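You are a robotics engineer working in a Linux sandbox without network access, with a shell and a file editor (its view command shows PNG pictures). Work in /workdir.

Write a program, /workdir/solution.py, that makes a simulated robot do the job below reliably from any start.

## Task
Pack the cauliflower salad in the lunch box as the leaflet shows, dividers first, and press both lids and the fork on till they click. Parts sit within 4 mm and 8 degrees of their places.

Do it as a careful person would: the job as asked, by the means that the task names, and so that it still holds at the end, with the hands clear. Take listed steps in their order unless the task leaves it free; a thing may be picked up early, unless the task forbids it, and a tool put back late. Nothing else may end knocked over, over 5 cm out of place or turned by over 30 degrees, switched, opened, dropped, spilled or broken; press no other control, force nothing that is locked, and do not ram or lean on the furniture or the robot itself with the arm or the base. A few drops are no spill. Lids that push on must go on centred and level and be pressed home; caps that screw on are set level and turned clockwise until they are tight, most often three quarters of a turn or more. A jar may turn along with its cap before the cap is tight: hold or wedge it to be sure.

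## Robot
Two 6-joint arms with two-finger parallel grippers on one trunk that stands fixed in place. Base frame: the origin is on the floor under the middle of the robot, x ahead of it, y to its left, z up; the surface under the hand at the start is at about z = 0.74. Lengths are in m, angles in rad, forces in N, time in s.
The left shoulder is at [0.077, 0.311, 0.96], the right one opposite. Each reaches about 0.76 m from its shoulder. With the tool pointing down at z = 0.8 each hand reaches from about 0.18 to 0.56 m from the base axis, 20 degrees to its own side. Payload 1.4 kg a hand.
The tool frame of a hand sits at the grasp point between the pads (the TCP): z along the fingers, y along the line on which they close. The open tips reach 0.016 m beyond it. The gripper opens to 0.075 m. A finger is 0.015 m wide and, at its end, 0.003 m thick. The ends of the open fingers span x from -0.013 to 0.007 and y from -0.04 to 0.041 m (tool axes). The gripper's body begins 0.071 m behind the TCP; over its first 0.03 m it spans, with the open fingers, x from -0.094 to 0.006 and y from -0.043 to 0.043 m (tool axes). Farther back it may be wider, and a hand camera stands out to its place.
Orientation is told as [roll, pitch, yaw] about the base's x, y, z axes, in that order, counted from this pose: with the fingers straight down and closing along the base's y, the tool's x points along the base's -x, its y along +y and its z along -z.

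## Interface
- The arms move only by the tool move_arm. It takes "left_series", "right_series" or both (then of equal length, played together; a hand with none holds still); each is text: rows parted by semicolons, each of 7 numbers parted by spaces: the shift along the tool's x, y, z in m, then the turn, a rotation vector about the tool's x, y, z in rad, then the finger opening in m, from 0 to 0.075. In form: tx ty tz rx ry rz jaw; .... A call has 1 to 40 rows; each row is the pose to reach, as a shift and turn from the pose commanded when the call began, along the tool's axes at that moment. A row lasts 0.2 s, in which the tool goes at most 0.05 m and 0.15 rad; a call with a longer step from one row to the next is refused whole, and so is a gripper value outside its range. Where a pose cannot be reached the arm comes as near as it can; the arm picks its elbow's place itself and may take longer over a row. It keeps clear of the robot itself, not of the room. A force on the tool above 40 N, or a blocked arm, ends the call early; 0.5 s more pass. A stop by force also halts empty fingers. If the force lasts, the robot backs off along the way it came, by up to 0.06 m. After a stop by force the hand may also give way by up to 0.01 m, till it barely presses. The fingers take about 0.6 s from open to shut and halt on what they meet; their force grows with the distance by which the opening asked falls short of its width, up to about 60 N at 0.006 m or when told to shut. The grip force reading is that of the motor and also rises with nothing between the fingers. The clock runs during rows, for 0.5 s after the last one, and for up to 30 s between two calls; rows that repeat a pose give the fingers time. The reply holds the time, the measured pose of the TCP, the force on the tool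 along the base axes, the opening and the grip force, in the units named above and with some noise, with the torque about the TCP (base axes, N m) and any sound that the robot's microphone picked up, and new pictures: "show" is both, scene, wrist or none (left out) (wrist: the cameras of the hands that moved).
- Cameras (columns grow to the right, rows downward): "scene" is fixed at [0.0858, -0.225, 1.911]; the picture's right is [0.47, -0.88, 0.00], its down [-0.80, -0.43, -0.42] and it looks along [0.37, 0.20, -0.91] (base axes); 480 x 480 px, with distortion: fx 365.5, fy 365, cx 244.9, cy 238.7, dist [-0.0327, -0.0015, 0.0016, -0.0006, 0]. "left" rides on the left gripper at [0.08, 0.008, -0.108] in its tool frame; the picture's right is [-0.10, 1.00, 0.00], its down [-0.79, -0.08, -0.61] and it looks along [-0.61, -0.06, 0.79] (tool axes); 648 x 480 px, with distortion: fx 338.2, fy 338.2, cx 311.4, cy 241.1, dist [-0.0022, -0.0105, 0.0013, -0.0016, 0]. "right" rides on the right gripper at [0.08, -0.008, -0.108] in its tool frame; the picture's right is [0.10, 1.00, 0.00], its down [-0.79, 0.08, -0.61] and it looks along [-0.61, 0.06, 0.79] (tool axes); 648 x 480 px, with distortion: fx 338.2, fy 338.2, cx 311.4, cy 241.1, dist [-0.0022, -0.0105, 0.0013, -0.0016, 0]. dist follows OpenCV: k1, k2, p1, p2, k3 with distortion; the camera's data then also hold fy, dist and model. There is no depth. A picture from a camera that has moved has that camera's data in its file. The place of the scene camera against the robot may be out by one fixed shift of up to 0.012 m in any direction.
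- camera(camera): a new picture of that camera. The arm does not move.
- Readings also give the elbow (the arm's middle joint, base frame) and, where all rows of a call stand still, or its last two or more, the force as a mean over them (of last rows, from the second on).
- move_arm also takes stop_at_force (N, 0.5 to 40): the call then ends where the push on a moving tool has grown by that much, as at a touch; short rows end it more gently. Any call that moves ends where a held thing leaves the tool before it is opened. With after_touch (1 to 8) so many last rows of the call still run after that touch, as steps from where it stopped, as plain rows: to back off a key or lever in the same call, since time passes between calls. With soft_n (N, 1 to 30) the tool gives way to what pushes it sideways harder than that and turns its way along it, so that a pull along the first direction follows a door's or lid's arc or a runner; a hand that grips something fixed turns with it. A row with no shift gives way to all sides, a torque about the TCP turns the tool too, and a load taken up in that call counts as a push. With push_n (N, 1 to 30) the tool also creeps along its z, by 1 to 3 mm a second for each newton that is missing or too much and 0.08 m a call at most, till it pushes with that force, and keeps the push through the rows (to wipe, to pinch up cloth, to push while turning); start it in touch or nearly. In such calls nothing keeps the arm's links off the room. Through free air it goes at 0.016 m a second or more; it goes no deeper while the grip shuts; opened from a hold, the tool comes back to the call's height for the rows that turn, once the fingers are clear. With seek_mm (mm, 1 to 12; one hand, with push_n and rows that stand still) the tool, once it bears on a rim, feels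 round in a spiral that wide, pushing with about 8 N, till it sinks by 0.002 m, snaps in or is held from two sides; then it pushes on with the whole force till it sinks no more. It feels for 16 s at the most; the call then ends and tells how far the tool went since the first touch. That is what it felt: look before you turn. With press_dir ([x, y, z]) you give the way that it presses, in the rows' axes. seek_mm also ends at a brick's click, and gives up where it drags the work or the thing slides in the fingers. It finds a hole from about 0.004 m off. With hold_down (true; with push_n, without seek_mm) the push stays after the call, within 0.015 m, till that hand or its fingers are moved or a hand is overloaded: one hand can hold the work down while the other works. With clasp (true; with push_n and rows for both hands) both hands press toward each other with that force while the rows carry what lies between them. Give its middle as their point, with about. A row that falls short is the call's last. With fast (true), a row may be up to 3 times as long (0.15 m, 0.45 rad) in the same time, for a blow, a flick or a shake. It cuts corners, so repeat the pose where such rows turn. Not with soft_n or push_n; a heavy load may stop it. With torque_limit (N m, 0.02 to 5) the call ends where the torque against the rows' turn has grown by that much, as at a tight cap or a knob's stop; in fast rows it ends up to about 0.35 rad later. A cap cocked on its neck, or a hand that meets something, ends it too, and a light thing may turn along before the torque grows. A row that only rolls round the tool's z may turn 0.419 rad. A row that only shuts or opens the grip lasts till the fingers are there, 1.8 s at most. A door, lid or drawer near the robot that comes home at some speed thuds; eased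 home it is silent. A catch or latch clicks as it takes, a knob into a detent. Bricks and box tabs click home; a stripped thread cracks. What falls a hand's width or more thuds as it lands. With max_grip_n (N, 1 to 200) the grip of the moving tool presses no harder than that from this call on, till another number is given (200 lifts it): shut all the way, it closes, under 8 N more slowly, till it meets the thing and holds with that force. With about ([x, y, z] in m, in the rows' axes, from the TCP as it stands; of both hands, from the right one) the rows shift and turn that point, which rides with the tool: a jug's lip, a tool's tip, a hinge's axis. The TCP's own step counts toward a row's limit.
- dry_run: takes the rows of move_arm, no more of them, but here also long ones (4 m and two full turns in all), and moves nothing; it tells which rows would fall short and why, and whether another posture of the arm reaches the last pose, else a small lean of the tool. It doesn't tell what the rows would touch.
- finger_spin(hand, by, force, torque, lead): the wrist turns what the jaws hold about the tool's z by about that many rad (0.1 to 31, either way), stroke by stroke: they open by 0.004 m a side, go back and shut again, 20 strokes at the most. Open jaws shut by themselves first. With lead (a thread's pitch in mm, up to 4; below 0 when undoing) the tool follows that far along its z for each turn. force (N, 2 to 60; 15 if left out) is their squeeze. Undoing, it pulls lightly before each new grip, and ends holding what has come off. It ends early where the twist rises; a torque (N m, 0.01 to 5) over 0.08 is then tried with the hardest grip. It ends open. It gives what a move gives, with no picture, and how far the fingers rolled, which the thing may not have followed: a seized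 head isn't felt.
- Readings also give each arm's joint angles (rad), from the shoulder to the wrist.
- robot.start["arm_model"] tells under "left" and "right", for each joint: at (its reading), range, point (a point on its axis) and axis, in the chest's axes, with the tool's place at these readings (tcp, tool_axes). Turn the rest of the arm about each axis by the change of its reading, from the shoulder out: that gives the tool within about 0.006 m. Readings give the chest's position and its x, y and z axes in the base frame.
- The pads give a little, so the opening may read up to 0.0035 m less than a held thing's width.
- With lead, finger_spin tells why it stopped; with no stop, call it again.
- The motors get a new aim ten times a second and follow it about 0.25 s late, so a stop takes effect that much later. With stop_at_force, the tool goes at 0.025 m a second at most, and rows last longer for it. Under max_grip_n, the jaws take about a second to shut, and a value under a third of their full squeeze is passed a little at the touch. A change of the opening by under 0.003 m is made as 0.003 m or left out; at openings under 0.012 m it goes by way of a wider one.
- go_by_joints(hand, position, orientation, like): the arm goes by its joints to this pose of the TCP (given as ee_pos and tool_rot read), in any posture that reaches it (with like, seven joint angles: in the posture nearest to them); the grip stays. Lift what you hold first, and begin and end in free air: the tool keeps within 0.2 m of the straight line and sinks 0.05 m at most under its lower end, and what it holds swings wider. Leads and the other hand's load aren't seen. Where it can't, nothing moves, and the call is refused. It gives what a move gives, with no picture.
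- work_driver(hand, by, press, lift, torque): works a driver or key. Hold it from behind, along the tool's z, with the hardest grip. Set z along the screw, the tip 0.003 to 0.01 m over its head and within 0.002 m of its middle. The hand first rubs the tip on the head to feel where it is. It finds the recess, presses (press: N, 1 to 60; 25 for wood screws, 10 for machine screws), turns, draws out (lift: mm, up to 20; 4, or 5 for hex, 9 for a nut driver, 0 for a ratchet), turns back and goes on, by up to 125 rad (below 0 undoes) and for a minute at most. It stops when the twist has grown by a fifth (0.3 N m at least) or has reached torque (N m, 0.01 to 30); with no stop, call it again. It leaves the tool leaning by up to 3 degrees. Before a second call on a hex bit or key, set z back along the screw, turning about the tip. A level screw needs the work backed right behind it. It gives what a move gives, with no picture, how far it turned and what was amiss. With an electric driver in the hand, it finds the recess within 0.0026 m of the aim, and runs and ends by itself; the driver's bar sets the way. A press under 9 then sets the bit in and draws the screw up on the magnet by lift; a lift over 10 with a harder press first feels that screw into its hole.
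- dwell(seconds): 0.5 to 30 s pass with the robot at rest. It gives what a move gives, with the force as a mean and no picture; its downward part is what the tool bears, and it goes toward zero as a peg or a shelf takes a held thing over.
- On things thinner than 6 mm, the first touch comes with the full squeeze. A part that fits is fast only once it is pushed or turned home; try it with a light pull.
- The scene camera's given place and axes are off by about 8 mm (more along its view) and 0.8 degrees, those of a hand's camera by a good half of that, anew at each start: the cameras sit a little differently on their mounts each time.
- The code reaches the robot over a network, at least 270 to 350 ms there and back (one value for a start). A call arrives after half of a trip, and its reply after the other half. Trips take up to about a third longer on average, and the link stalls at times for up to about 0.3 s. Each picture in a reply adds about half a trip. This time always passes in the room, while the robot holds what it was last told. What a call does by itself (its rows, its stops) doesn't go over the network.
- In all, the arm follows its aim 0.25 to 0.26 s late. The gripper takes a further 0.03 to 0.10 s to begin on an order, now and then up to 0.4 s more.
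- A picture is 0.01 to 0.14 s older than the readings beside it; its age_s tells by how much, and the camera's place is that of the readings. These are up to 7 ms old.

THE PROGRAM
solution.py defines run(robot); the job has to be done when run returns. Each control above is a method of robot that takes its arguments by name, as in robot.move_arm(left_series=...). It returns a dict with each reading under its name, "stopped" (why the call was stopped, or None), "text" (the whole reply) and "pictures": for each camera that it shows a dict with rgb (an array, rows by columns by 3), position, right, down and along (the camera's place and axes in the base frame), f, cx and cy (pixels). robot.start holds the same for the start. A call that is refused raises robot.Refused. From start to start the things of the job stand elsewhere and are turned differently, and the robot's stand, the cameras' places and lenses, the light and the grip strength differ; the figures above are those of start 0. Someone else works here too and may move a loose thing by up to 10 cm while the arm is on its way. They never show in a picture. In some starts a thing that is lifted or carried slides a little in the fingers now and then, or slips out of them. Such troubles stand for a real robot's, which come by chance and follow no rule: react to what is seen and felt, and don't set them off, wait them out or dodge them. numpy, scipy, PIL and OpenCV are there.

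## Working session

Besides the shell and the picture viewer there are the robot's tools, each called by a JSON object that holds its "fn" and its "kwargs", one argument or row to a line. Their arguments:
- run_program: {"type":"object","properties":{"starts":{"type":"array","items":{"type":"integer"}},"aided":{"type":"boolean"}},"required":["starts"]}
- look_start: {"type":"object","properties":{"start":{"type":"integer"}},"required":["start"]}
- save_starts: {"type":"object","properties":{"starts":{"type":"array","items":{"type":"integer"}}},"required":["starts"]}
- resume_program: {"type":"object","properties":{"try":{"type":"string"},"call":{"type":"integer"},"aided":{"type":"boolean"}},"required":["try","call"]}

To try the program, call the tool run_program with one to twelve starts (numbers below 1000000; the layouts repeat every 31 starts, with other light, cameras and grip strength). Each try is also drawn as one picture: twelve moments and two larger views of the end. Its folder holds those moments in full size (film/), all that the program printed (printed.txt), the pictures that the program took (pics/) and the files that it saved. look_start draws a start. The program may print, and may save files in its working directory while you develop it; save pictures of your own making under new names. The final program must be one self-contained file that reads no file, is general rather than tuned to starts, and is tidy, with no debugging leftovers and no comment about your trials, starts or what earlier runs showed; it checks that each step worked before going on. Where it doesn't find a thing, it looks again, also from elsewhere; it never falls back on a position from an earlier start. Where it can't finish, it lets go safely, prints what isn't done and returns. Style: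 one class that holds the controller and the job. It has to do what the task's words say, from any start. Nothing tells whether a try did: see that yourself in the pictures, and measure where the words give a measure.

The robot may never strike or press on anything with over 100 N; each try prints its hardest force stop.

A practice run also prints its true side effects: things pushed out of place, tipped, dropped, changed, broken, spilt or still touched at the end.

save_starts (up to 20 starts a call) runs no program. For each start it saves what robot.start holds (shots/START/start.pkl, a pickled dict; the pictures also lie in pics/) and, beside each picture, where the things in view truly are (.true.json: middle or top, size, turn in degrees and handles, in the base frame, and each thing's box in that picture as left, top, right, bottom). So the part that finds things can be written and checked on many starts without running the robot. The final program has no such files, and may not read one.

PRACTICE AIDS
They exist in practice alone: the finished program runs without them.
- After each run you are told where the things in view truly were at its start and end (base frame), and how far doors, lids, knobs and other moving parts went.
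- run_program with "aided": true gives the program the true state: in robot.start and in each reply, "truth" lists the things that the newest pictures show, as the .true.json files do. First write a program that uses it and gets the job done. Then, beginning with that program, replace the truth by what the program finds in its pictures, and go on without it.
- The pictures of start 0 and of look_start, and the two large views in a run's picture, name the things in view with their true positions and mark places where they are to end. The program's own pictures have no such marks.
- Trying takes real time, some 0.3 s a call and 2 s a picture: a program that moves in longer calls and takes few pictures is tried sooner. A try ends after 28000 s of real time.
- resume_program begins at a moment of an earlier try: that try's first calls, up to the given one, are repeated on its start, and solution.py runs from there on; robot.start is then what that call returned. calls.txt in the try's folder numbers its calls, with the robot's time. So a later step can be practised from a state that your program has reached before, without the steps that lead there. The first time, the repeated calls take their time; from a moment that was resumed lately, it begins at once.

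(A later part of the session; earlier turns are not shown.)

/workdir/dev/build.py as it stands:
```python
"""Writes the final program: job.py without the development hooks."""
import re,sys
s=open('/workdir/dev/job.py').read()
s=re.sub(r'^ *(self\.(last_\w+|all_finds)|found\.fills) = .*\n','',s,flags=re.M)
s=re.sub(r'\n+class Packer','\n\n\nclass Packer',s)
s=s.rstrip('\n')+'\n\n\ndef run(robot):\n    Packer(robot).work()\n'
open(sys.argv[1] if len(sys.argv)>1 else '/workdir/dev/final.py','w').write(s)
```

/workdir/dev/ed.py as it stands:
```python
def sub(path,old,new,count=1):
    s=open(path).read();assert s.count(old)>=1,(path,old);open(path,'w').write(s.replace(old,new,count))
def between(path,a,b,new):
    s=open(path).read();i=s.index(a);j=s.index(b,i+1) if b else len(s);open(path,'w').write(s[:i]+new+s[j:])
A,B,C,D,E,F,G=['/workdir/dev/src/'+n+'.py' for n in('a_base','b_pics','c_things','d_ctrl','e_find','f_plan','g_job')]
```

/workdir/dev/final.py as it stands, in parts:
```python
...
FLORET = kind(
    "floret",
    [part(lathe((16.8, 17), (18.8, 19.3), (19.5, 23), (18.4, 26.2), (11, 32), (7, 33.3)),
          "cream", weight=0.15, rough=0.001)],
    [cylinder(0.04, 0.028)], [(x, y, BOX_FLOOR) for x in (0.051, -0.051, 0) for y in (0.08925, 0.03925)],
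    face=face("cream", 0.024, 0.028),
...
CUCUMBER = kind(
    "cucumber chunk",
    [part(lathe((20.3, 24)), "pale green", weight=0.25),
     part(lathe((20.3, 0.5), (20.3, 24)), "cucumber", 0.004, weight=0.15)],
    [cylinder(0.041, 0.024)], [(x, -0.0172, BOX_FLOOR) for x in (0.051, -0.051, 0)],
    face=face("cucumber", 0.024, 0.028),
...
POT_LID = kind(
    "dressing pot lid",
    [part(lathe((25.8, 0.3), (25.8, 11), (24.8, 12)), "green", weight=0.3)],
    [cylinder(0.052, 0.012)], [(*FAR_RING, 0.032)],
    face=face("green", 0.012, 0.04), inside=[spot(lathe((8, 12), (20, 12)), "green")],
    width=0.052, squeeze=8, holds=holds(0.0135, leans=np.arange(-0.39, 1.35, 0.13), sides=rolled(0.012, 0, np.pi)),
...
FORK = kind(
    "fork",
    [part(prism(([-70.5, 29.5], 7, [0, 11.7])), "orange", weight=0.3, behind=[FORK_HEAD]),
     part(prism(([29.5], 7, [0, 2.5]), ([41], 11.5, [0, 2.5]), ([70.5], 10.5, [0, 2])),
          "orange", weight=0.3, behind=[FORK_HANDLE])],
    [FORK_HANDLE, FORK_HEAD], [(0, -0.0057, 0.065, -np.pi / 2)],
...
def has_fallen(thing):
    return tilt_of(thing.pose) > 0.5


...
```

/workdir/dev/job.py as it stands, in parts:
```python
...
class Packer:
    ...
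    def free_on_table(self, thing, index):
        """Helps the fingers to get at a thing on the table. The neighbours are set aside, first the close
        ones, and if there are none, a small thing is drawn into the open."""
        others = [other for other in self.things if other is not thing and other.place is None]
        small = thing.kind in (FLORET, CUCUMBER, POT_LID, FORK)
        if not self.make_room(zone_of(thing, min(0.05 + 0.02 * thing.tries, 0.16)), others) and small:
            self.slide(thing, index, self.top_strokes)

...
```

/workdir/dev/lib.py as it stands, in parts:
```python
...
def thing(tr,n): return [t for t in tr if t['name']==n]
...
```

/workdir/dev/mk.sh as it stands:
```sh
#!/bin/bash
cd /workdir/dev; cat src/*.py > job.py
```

{"fn": "run_program", "kwargs": {
  "starts": [29,28],
  "aided": true
}}

```text
start 29: the program ran to its end; ended at 568 s after 210 calls; force stops 0; side effects: none; picture: runs/072_start29/film.png
truly, at the start (base frame, m): lunch box middle [0.394, 0.036, 0.765], turned -90.0 degrees; divider middle [0.278, -0.219, 0.767], turned -95.0 degrees; divider middle [0.322, -0.223, 0.767], turned -95.0 degrees; raw floret middle [0.257, 0.405, 0.757], turned -15.0 degrees; raw floret middle [0.402, 0.346, 0.765], turned 83.0 degrees; raw floret middle [0.524, 0.433, 0.765], turned 4.0 degrees; raw floret middle [0.435, 0.276, 0.765], turned 136.0 degrees; raw floret middle [0.277, 0.255, 0.757], turned 77.0 degrees; raw floret middle [0.578, 0.304, 0.759], turned 172.0 degrees; cucumber chunk middle [0.538, 0.531, 0.752], turned -60.0 degrees; cucumber chunk middle [0.284, 0.489, 0.752], turned 52.0 degrees; cucumber chunk middle [0.359, 0.275, 0.76], turned -41.0 degrees; sweet corn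 cup middle [0.238, 0.146, 0.759], turned -174.0 degrees; dressing pot middle [0.343, 0.205, 0.758], turned -1.0 degrees; dressing pot lid middle [0.37, 0.527, 0.746], turned -137.0 degrees; lunch box lid middle [0.466, -0.339, 0.754], turned -83.0 degrees
truly, at the end (base frame, m): lunch box middle [0.394, 0.036, 0.765], turned -90.0 degrees; divider middle [0.278, -0.219, 0.767], turned -95.0 degrees; divider middle [0.322, -0.223, 0.767], turned -95.0 degrees; raw floret middle [0.246, 0.429, 0.755], turned -45.0 degrees; raw floret middle [0.402, 0.346, 0.765], turned 83.0 degrees; raw floret middle [0.524, 0.433, 0.765], turned 4.0 degrees; raw floret middle [0.435, 0.276, 0.765], turned 136.0 degrees; raw floret middle [0.277, 0.255, 0.757], turned 77.0 degrees; raw floret middle [0.578, 0.304, 0.759], turned 172.0 degrees; cucumber chunk middle [0.538, 0.531, 0.752], turned -60.0 degrees; cucumber chunk middle [0.273, 0.499, 0.752], turned 54.0 degrees; cucumber chunk middle [0.484, 0.339, 0.76], turned 34.0 degrees; sweet corn cup middle [0.238, 0.146, 0.759], turned -174.0 degrees; dressing pot middle [0.246, 0.064, 0.758], turned -1.0 degrees; dressing pot lid middle [0.358, 0.529, 0.746], turned -137.0 degrees; lunch box lid middle [0.466, -0.339, 0.754], turned -83.0 degrees
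{'SLIDE': 4, 'SURVEY': 1, 'STUDY': 6}
209   confirm cucumber 1 sc0.94 seen1.00 d [-3.1, -1.1, 0.3] e[-0.3, -0.1, 0.3] t0/0
Not done: divider, floret, cucumber chunk, corn cup, dressing pot, dressing pot lid, lunch box lid, fork
210 END 378 66

start 28: the program ran to its end; ended at 595 s after 193 calls; force stops 0; side effects: none; picture: runs/072_start28/film.png
truly, at the start (base frame, m): lunch box middle [0.502, 0.064, 0.765], turned -92.0 degrees; divider middle [0.357, -0.181, 0.767], turned -63.0 degrees; divider middle [0.396, -0.161, 0.767], turned -63.0 degrees; raw floret middle [0.472, 0.483, 0.765], turned -90.0 degrees; raw floret middle [0.62, 0.583, 0.757], turned 63.0 degrees; raw floret middle [0.624, 0.483, 0.765], turned 4.0 degrees; raw floret middle [0.386, 0.239, 0.757], turned 33.0 degrees; raw floret middle [0.548, 0.407, 0.765], turned 98.0 degrees; raw floret middle [0.511, 0.238, 0.757], turned -38.0 degrees; cucumber chunk middle [0.447, 0.562, 0.752], turned 12.0 degrees; cucumber chunk middle [0.473, 0.348, 0.76], turned -42.0 degrees; cucumber chunk middle [0.673, 0.351, 0.757], turned 107.0 degrees; sweet corn cup middle [0.378, 0.309, 0.759], turned -89.0 degrees; dressing pot middle [0.349, 0.433, 0.758], turned 177.0 degrees; dressing pot lid middle [0.337, 0.572, 0.746], turned -11.0 degrees; lunch box lid middle [0.568, -0.333, 0.754], turned -76.0 degrees
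truly, at the end (base frame, m): lunch box middle [0.502, 0.064, 0.765], turned -92.0 degrees; divider middle [0.357, -0.181, 0.767], turned -63.0 degrees; divider middle [0.396, -0.161, 0.767], turned -63.0 degrees; raw floret middle [0.472, 0.483, 0.765], turned -90.0 degrees; raw floret middle [0.62, 0.583, 0.757], turned 63.0 degrees; raw floret middle [0.624, 0.483, 0.765], turned 4.0 degrees; raw floret middle [0.398, 0.238, 0.756], turned 51.0 degrees; raw floret middle [0.548, 0.407, 0.765], turned 98.0 degrees; raw floret middle [0.511, 0.238, 0.757], turned -38.0 degrees; cucumber chunk middle [0.521, 0.569, 0.752], turned 7.0 degrees; cucumber chunk middle [0.473, 0.348, 0.76], turned -42.0 degrees; cucumber chunk middle [0.673, 0.351, 0.757], turned 107.0 degrees; sweet corn cup middle [0.348, -0.019, 0.759], turned -58.0 degrees; dressing pot middle [0.349, 0.433, 0.758], turned 177.0 degrees; lunch box lid middle [0.568, -0.333, 0.754], turned -76.0 degrees; picnic fork middle [0.449, -0.081, 0.746], turned 0.0 degrees
{'SLIDE': 4, 'SURVEY': 1, 'STUDY': 5}
192   confirm fork 1 sc0.92 seen0.95 d [2.8, -2.3, 0.2] 
Not done: divider, floret, cucumber chunk, corn cup, dressing pot, dressing pot lid, lunch box lid, fork
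193 END 373 64
```

```bash
cd /workdir; cp dev/final_v3b.py solution.py; for s in 29 28; do echo == $s; cut -c1-150 runs/072_start$s/dev.txt; done
```

```text
== 29
53 SURVEY
72   missing [] unsure ['floret', 'floret', 'floret', 'fork']
72 STUDY fork [ 0.265 -0.043]
78   studied [0.84, 0.61, 0.67, 0.67, 0.75, 0.65, 0.66, 0.71, 0.51, 0.56, 0.52, 0.55, 0.53] 
78 FROM fork [ 0.259 -0.043  0.745]
78 SLIDE top_strokes est[-135.3, -73.0, -66.2] t0
81   confirm fork 1 sc0.89 seen1.00 d [-0.0, -0.2, -0.6] 
92   down [-0.2, 0.2, 12.8] [-0.3, -0.1, -0.1] att [50.0, 1.0, 0.0] F [-1.0, -3.0, 13.0]
94   slid to est[-131.1, -82.5, -66.8] t0
94 MEANT [ 0.263 -0.052  0.744]
94 STUDY fork [ 0.263 -0.052]
100   studied [0.82, 0.63, 0.75, 0.67, 0.66, 0.62, 0.66, 0.6, 0.6, 0.57, 0.53, 0.57] 
100 NOW [ 0.262 -0.047  0.744]
100 FROM dressing pot lid [0.371 0.529 0.745]
100 SLIDE top_strokes est[-61.0, 573.9, -33.4] t0 TRUE[-62.0, 572.1, -32.0] t0
104   confirm dressing 1 sc1.00 seen1.00 d [-2.0, -2.2, 1.0] e[-0.9, -0.2, -0.4] t0/0
112   down [-1.8, -1.0, 10.3] [-0.8, 0.6, 0.1] att [45.0, 1.0, 0.0] F [-2.0, -2.0, 9.0]
114   slid to est[-79.5, 574.0, -32.4] t0
114 MEANT [0.353 0.529 0.746]
114 STUDY dressing pot lid [0.353 0.529]
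120   studied [1.0] e[-0.4, 1.6, -0.3] t0/0
120 NOW [0.358 0.531 0.746]
120 FROM cucumber chunk [0.284 0.491 0.75 ]
120 SLIDE top_strokes est[-58.5, 471.8, -5.8] t0 TRUE[-58.4, 470.3, -4.0] t0
123   confirm cucumber 1 sc0.92 seen0.86 d [-2.0, -0.2, 0.7] e[-1.9, 1.4, -1.0] t0/0
131   down [-1.4, -1.0, 11.5] [-0.5, 0.9, 0.1] att [45.0, -18.0, 0.0] F [-0.0, -1.0, 9.0]
133   slid to est[-75.0, 483.3, -5.0] t0
133 MEANT [0.267 0.502 0.751]
133 STUDY cucumber chunk [0.267 0.502]
139   studied [0.98] e[-0.4, 1.3, 0.1] t0/0
139 NOW [0.273 0.5   0.752]
139 STUDY floret [0.256 0.406]
147   admit [('floret', 0.69), ('floret', 0.15), ('floret', 0.25)] []
147   studied [0.06, 0.06] e[-0.0, 1.3, -0.5] t0/0
147 FROM floret [0.257 0.406 0.756]
147 SLIDE top_strokes est[-85.6, 281.0, -4.2] t0 TRUE[-85.5, 279.9, -3.7] t0
150   confirm floret 1 sc0.99 seen0.84 d [0.8, -0.1, 0.0] e[0.8, 1.2, -0.5] t0/0
156   down [-0.2, 2.3, 8.2] [0.6, 0.8, 0.1] att [-45.0, -18.0, 0.0] F [-2.0, -1.0, 14.0]
158   slid to est[-56.1, 307.7, -4.2] t0
158 MEANT [0.287 0.433 0.756]
158 STUDY floret [0.287 0.433]
164   admit [('floret', 0.68), ('floret', 0.32), ('floret', 0.17)] [('floret', 'e[0.7, 0.1, 0.5] t66/66')]
164   studied [0.03, 0.05] e[40.5, 4.0, 1.5] t0/66
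164 NOW [0.287 0.433 0.756]
164 PICK dressing pot [0.342 0.205] left cost1.5 [0.25 0.06]
166   confirm dressing 1 sc0.97 seen0.92 d [-0.7, -0.3, 0.3] e[-1.5, -0.5, 0.0] t0/0
173   down [-0.1, 0.1, 0.4] [-0.6, 0.3, 0.3] att [0.0, -7.0, 0.0] F [0.0, -0.0, 3.0]
177   grip sc0.85 seen0.65 w 44.5 d [0.2, 0.1, -0.1] [0.0, -0.1, 0.0] e[-3.1, -0.4, 2.0] t0/1
183   down [-2.3, 2.3, 1.4] [0.7, 1.0, -0.2] att [0.0, -8.0, 0.0] F [-1.0, 1.0, 4.0]
186   confirm dressing 1 sc0.99 seen1.00 d [-2.2, 3.3, 0.6] e[-1.4, -0.7, 0.9] t0/0
186 PICK cucumber chunk [0.358 0.274] left cost1.5 [0.49 0.34]
188   confirm cucumber 1 sc0.95 seen1.00 d [0.0, 0.1, 0.4] e[-1.1, -0.5, 0.6] t0/0
194   down [-0.2, 0.0, 0.6] [-0.3, -0.3, -0.4] att [15.0, -19.0, -0.0] F [0.0, -0.0, 2.0]
198   grip sc0.74 seen0.70 w 39.8 d [-0.1, -0.1, -0.5] [-0.0, -0.2, -0.0] e[0.3, -0.4, 0.8] t0/0
206   down [-1.5, -0.4, 0.5] [-0.7, 0.9, -0.2] att [90.0, -19.0, -0.0] F [-1.0, 0.0, 3.0]
209   confirm cucumber 1 sc0.94 seen1.00 d [-3.1, -1.1, 0.3] e[-0.3, -0.1, 0.3] t0/0
Not done: divider, floret, cucumber chunk, corn cup, dressing pot, dressing pot lid, lunch box lid, fork
210 END 378 66
== 28
53 SURVEY
72   missing [] unsure ['cucumber chunk', 'floret', 'floret']
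72 FROM fork [0.347 0.093 0.745]
72 SLIDE top_strokes est[-155.2, 32.3, -66.0] t0
76   confirm fork 1 sc0.90 seen0.73 d [-1.1, -2.0, -1.1] 
84   down [0.2, -0.6, 12.3] [-0.4, 0.8, -0.2] att [-45.0, 1.0, -0.0] F [-3.0, 3.0, 10.0]
86   slid to est[-146.2, 40.8, -67.1] t0
86 MEANT [0.356 0.102 0.744]
86 STUDY fork [0.356 0.102]
92   studied [0.88] 
92 NOW [0.355 0.102 0.747]
92 FROM dressing pot lid [0.334 0.574 0.746]
92 SLIDE top_strokes est[-217.7, 587.7, -32.0] t0 TRUE[-215.1, 585.2, -32.0] t0
95   confirm dressing 1 sc1.00 seen0.93 d [-0.9, 0.1, -0.1] e[-3.6, 1.9, -0.1] t0/0
101   down [0.2, 0.5, 9.8] [0.8, 0.7, -0.0] att [45.0, 1.0, 0.0] F [-1.0, -1.0, 9.0]
103   slid to est[-206.3, 576.7, -32.1] t0
103 MEANT [0.345 0.563 0.746]
103 STUDY dressing pot lid [0.345 0.563]
109   studied [1.0] e[-1.8, 3.4, -0.2] t0/0
109 NOW [0.345 0.563 0.746]
109 FROM cucumber chunk [0.446 0.564 0.751]
109 SLIDE top_strokes est[-16.4, 516.6, -4.9] t0 TRUE[-15.3, 513.8, -4.0] t0
112   confirm cucumber 1 sc0.95 seen1.00 d [-0.8, 0.1, 0.8] e[-2.1, 2.2, -0.0] t0/0
117   down [0.0, 0.4, 0.9] [0.9, 0.2, 0.3] att [90.0, 5.0, 0.0] F [1.0, 1.0, 2.0]
119   slid to est[-45.3, 514.9, -4.0] t0
119 MEANT [0.417 0.563 0.752]
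119 STUDY cucumber chunk [0.417 0.563]
125   admit [('cucumb', 0.99), ('cucumb', 0.53)] [('cucumber chunk', 'e[-2.5, 2.5, -0.9] t0/0')]
125   studied [0.0, 0.04] e[-104.1, -6.0, -0.0] t0/0
125 NOW [0.417 0.563 0.752]
125 STUDY floret [0.387 0.239]
131   studied [0.94] e[0.7, -1.2, 0.1] t0/0
131 FROM floret [0.387 0.238 0.757]
131 SLIDE top_strokes est[-68.0, 82.7, -3.6] t0 TRUE[-69.0, 83.1, -3.7] t0
134   confirm floret 1 sc0.93 seen0.79 d [0.2, 0.8, 0.0] e[0.9, -0.4, 0.1] t0/0
144   down [-1.4, -4.8, 9.2] [-1.7, 0.6, -0.2] att [90.0, -18.0, -0.0] F [-2.0, 1.0, 9.0]
146   slid to est[-32.8, 84.3, -3.5] t0
146 MEANT [0.422 0.239 0.757]
146 STUDY floret [0.422 0.239]
153   admit [('floret', 0.63), ('floret', 0.55)] [('floret', 'e[-0.7, 0.0, 1.3] t67/64')]
153   studied [0.01, 0.02] e[23.9, 0.6, 1.1] t0/64
153 NOW [0.422 0.239 0.757]
153 PICK corn cup [0.378 0.309] left cost1.5 [ 0.35 -0.02]
155   confirm corn cup 1 sc1.00 seen0.88 d [-1.7, 1.6, 0.6] e[-1.2, 1.2, -0.4] t0/0
162   down [-0.5, -0.2, 0.4] [0.7, 0.3, -0.2] att [-0.0, -7.0, -0.0] F [-0.0, -0.0, 2.0]
166   grip sc0.97 seen0.81 w 52.2 d [0.7, -0.2, 0.6] [-0.0, 1.5, -0.0] e[-0.9, -0.9, 0.5] t1/1
170   down [0.5, -0.5, 0.6] [-0.1, 0.2, 0.0] att [30.0, -6.0, -0.0] F [0.0, 0.0, 2.0]
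173   confirm corn cup 1 sc1.00 seen1.00 d [1.0, -0.1, -0.5] e[-0.2, -1.1, -0.2] t0/0
173 PICK fork [0.355 0.102] left cost2.7 [ 0.45 -0.08]
175   confirm fork 1 sc0.90 seen0.96 d [-0.6, 0.8, -0.1] 
181   down [0.5, -0.2, 0.4] [0.5, 0.5, 0.4] att [-76.0, 15.0, -0.0] F [-0.0, 0.0, 2.0]
185   grip sc0.70 seen0.43 w 12.9 d [0.4, 0.0, 0.4] [-0.0, 0.0, -0.1] 
189   down [0.7, -1.4, 1.9] [-0.2, -0.4, 0.0] att [-0.0, 14.0, 0.0] F [0.0, 0.0, 2.0]
192   confirm fork 1 sc0.92 seen0.95 d [2.8, -2.3, 0.2] 
Not done: divider, floret, cucumber chunk, corn cup, dressing pot, dressing pot lid, lunch box lid, fork
193 END 373 64
```

```bash
cd /workdir/dev; cat > e_.py <<'E'
from ed import *
sub(G,'''        small = thing.kind in (FLORET, CUCUMBER, POT_LID, FORK)
''','''        low = thing.kind in (CUCUMBER, POT_LID, FORK) or thing.kind is FLORET and has_fallen(thing)
''')
sub(G,'others) and small:','others) and low:')
sub(G,'a small thing is drawn into the open','a low thing is drawn into the open')
E
python e_.py; ./mk.sh; python build.py; awk 'length>120' final.py; wc -l final.py; python -m pyflakes final.py 2>&1 | head; cp final.py final_v4.py; cp final.py ../solution.py; diff final_v3b.py final_v4.py
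```

```text
2218 final.py
python3.13: No module named pyflakes
878a879,889
> def zone_of(thing, radius):
>     """The upright column of this radius around a thing."""
>     return carried(shift(*middle_of(thing)[:2]), [cylinder(2 * radius, 2.0)])[0]
> 
> 
> def within(zone, things):
>     """The things that reach into a zone, the deepest first."""
>     gaps = [distance(apply(thing.pose, thing.kind.edges), zone).min() for thing in things]
>     return [things[i] for i in np.argsort(gaps) if gaps[i] < 0]
> 
> 
898d908
<         self.reserved = []
1332a1343,1347
>     def inland(self, points):
>         """How far points lie within the table's edges."""
>         spots = points[..., :2] - self.board[:2, 3]
>         return np.minimum(spots - TABLE_LOW, TABLE_HIGH - spots).min(-1)
> 
1588,1594c1603,1611
<     def risk(self, thing, spots):
<         """The risk, from 0 to 1, that a fallen thing goes over the table's front edge as it tumbles upright."""
<         return has_fallen(thing) * ramp(spots[..., 0, 3] - self.board[0, 3] - TABLE_LOW[0], 0.13, 0.03)
< 
<     def spots(self, thing, count=8):
<         """Free and level places on the table for a thing: first those that both arms reach best, and
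<         last those that are risky or where the work has failed before."""
---
>     def askew(self, thing):
>         """Whether a thing may tumble as it is set down: it has fallen over, or it is a floret at the wall,
>         which may lean more than it seems to."""
>         return has_fallen(thing) or thing.kind is FLORET and self.at_wall(thing)
> 
>     def spots(self, thing, count, reserved=()):
>         """Free and level places on the table for a thing, each with the risk, from 0 to 1, that it tumbles
>         over the front edge or against something. First come those that both arms reach best, and last
>         those that are risky or where the work has failed before."""
1602c1619
<         blocks += [solid(self.box, BOX_SIZE), *self.reserved, *carried(self.board, thing.kind.decoys)]
---
>         blocks += [solid(self.box, BOX_SIZE), *reserved, *carried(self.board, thing.kind.decoys)]
1604c1621
<         usable = ((points[..., :2] > low) & (points[..., :2] < high)).all((1, 2)) & (room > 0.012)
---
>         usable = (self.inland(points).min(1) > 0.015) & (room > 0.012)
1608c1625,1627
<         rank += 0.3 * self.risk(thing, poses)
---
>         cramped = ramp(np.minimum(room, step.min(1)), 0.05, 0.01)
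>         risk = self.askew(thing) * np.maximum(ramp(x - low[0], 0.115, 0.015), 0.7 * cramped)
>         rank += 0.3 * risk
1617c1636
<         return poses[chosen]
---
>         return zip(poses[chosen], risk[chosen])
1639c1658
<     def plan(self, thing, index):
---
>     def plan(self, thing, index, reserved=()):
1642,1644c1661,1663
<         for a floret at the wall, which may lean more than it seems to. None if there is no way."""
<         kind, walled = thing.kind, thing.kind is FLORET and self.at_wall(thing)
<         askew, ways = walled or has_fallen(thing), self.grips(thing)
---
>         for a floret at the wall. Reserved zones stay free. None if there is no way."""
>         relay = index is None or thing.kind is FLORET and self.at_wall(thing)
>         kind, ways = thing.kind, self.grips(thing)
1653,1654c1672
<                 yield Record(arm=arm, hold=grips[i], turn=turns[i], spot=spot, askew=askew,
<                              cost=own[i] + take[i] + end[i] + rest)
---
>                 yield Record(arm=arm, hold=grips[i], turn=turns[i], spot=spot, cost=own[i] + take[i] + end[i] + rest)
1656c1674
<         best = min(legs(None, leaves, np.inf if index is None or walled else 0), key=lambda leg: leg.cost)
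---
>         best = min(legs(None, leaves, np.inf if relay else 0), key=lambda leg: leg.cost)
1658c1676
<         for spot in self.spots(thing) if kind is not DIVIDER else ():
---
>         for spot, risk in self.spots(thing, 8, reserved) if kind is not DIVIDER else ():
1662c1680
<                            for arm, leave in zip(self.arms, leaves)) + RELAY + 3 * self.risk(thing, spot)
---
>                            for arm, leave in zip(self.arms, leaves)) + RELAY + 4 * risk
1860c1878
<         for spot in self.spots(thing, 20) if arm.held else ():
---
>         for spot, _ in self.spots(thing, 20) if arm.held else ():
1877c1895
<         for spot in self.spots(thing, 20):
---
>         for spot, _ in self.spots(thing, 20):
1901,1904c1919,1922
<         """Paths on which a fingertip on top of a thing draws it into the open, or toward its place if it
<         could not be taken there either, and their cost. One that may roll is touched behind its top."""
<         ways = ring(0.028, 0)[::5] @ self.box[:3, :3].T
<         room = nearest(middle_of(thing) + ways, self.obstacles(thing), 0.05)
---
>         """Paths on which a fingertip on top of a thing draws it into the open, or in the box toward its place
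>         if it could not be taken there either, and their cost. One that may roll is touched behind its top."""
>         middle, ways = middle_of(thing), ring(0.028, 0)[::5] @ self.box[:3, :3].T
>         room = np.minimum(nearest(middle + ways, self.obstacles(thing), 0.05), self.inland(middle + ways) - 0.02)
1907c1925
<         helps = room.max() > 0.015 and (rolls or self.plan(thing, index))
---
>         helps = not self.in_box(middle) or room.max() > 0.015 and (rolls or self.plan(thing, index))
1918c1936
<         """Slides a thing over the box's floor on the best of these strokes. Tells whether there was one."""
---
>         """Slides a thing along on the best of these strokes. Tells whether there was one."""
1926c1944
<         if self.follow_box(view) and self.confirm(thing, [view]):
---
>         if (not self.in_box(middle_of(thing)) or self.follow_box(view)) and self.confirm(thing, [view]):
2032c2050,2052
<                 self.free_up(thing, index)
---
>                 self.free_in_box(thing, index)
>             elif not boxed and thing.tries:
>                 self.free_on_table(thing, index)
2035,2037c2055,2070
<     def free_up(self, thing, index):
<         """Helps the fingers to get at a thing in the box. A neighbour is taken out again, or the thing
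<         is drawn into the open, which may tip an upright floret and is a last resort for that."""
---
>     def make_room(self, zone, things):
>         """Goes one step toward clearing a zone of these things. Tells whether there was one to go."""
>         for thing in within(zone, things):
>             if not thing.sure:
>                 self.study(thing)
>                 return True
>             leg = self.plan(thing, None, [zone])
>             if leg:
>                 thing.place = None
>                 self.carry(thing, None, leg)
>                 return True
>         return False
> 
>     def free_in_box(self, thing, index):
>         """Helps the fingers to get at food in the box. A neighbour is taken out again, or the food is
>         drawn into the open, which may tip an upright floret and is a last resort for that."""
2041,2047c2074,2082
<         for other in sorted(others, key=lambda other: length(middle_of(other) - middle_of(thing))):
<             leg = length(middle_of(other) - middle_of(thing)) < 0.08 and self.plan(other, None)
<             if leg:
<                 other.place = None
<                 self.carry(other, None, leg)
<                 return
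<         if has_fallen(thing) or thing.tries > 4:
---
>         if not self.make_room(zone_of(thing, 0.06), others) and (has_fallen(thing) or thing.tries > 4):
>             self.slide(thing, index, self.top_strokes)
> 
>     def free_on_table(self, thing, index):
>         """Helps the fingers to get at a thing on the table. The neighbours are set aside, first the close
>         ones, and if there are none, a low thing is drawn into the open."""
>         others = [other for other in self.things if other is not thing and other.place is None]
>         low = thing.kind in (CUCUMBER, POT_LID, FORK) or thing.kind is FLORET and has_fallen(thing)
>         if not self.make_room(zone_of(thing, min(0.05 + 0.02 * thing.tries, 0.16)), others) and low:
2066c2101
<         kind, boxed = thing.kind, self.in_box(middle_of(thing))
---
>         kind, boxed, askew = thing.kind, self.in_box(middle_of(thing)), self.askew(thing)
2079c2114
<             thing.sure = not leg.askew and self.confirm(thing, [self.look(arm)])
---
>             thing.sure = not askew and self.confirm(thing, [self.look(arm)])
2118c2153
<         for _ in range(10 * len(kind.places) + 10):
---
>         for _ in range(10 * len(kind.places) + 30):
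2142,2144c2177,2178
<             self.reserved = [solid(self.box @ shift(x=-way), BOX_SIZE)]
<             hindering = [thing for thing in self.things
<                          if distance(apply(thing.pose, thing.kind.edges), *self.reserved).min() < 0.007]
---
>             zone = solid(self.box @ shift(x=-way, z=-0.007), np.add(BOX_SIZE, 0.014))
>             hindering = within(zone, self.things)
2147,2149c2181
<             elif leg := hindering[0].sure and self.plan(hindering[0], None):
<                 self.carry(hindering[0], None, leg)
<             else:
---
>             elif not self.make_room(zone, hindering):
2151d2182
<         self.reserved = []
```

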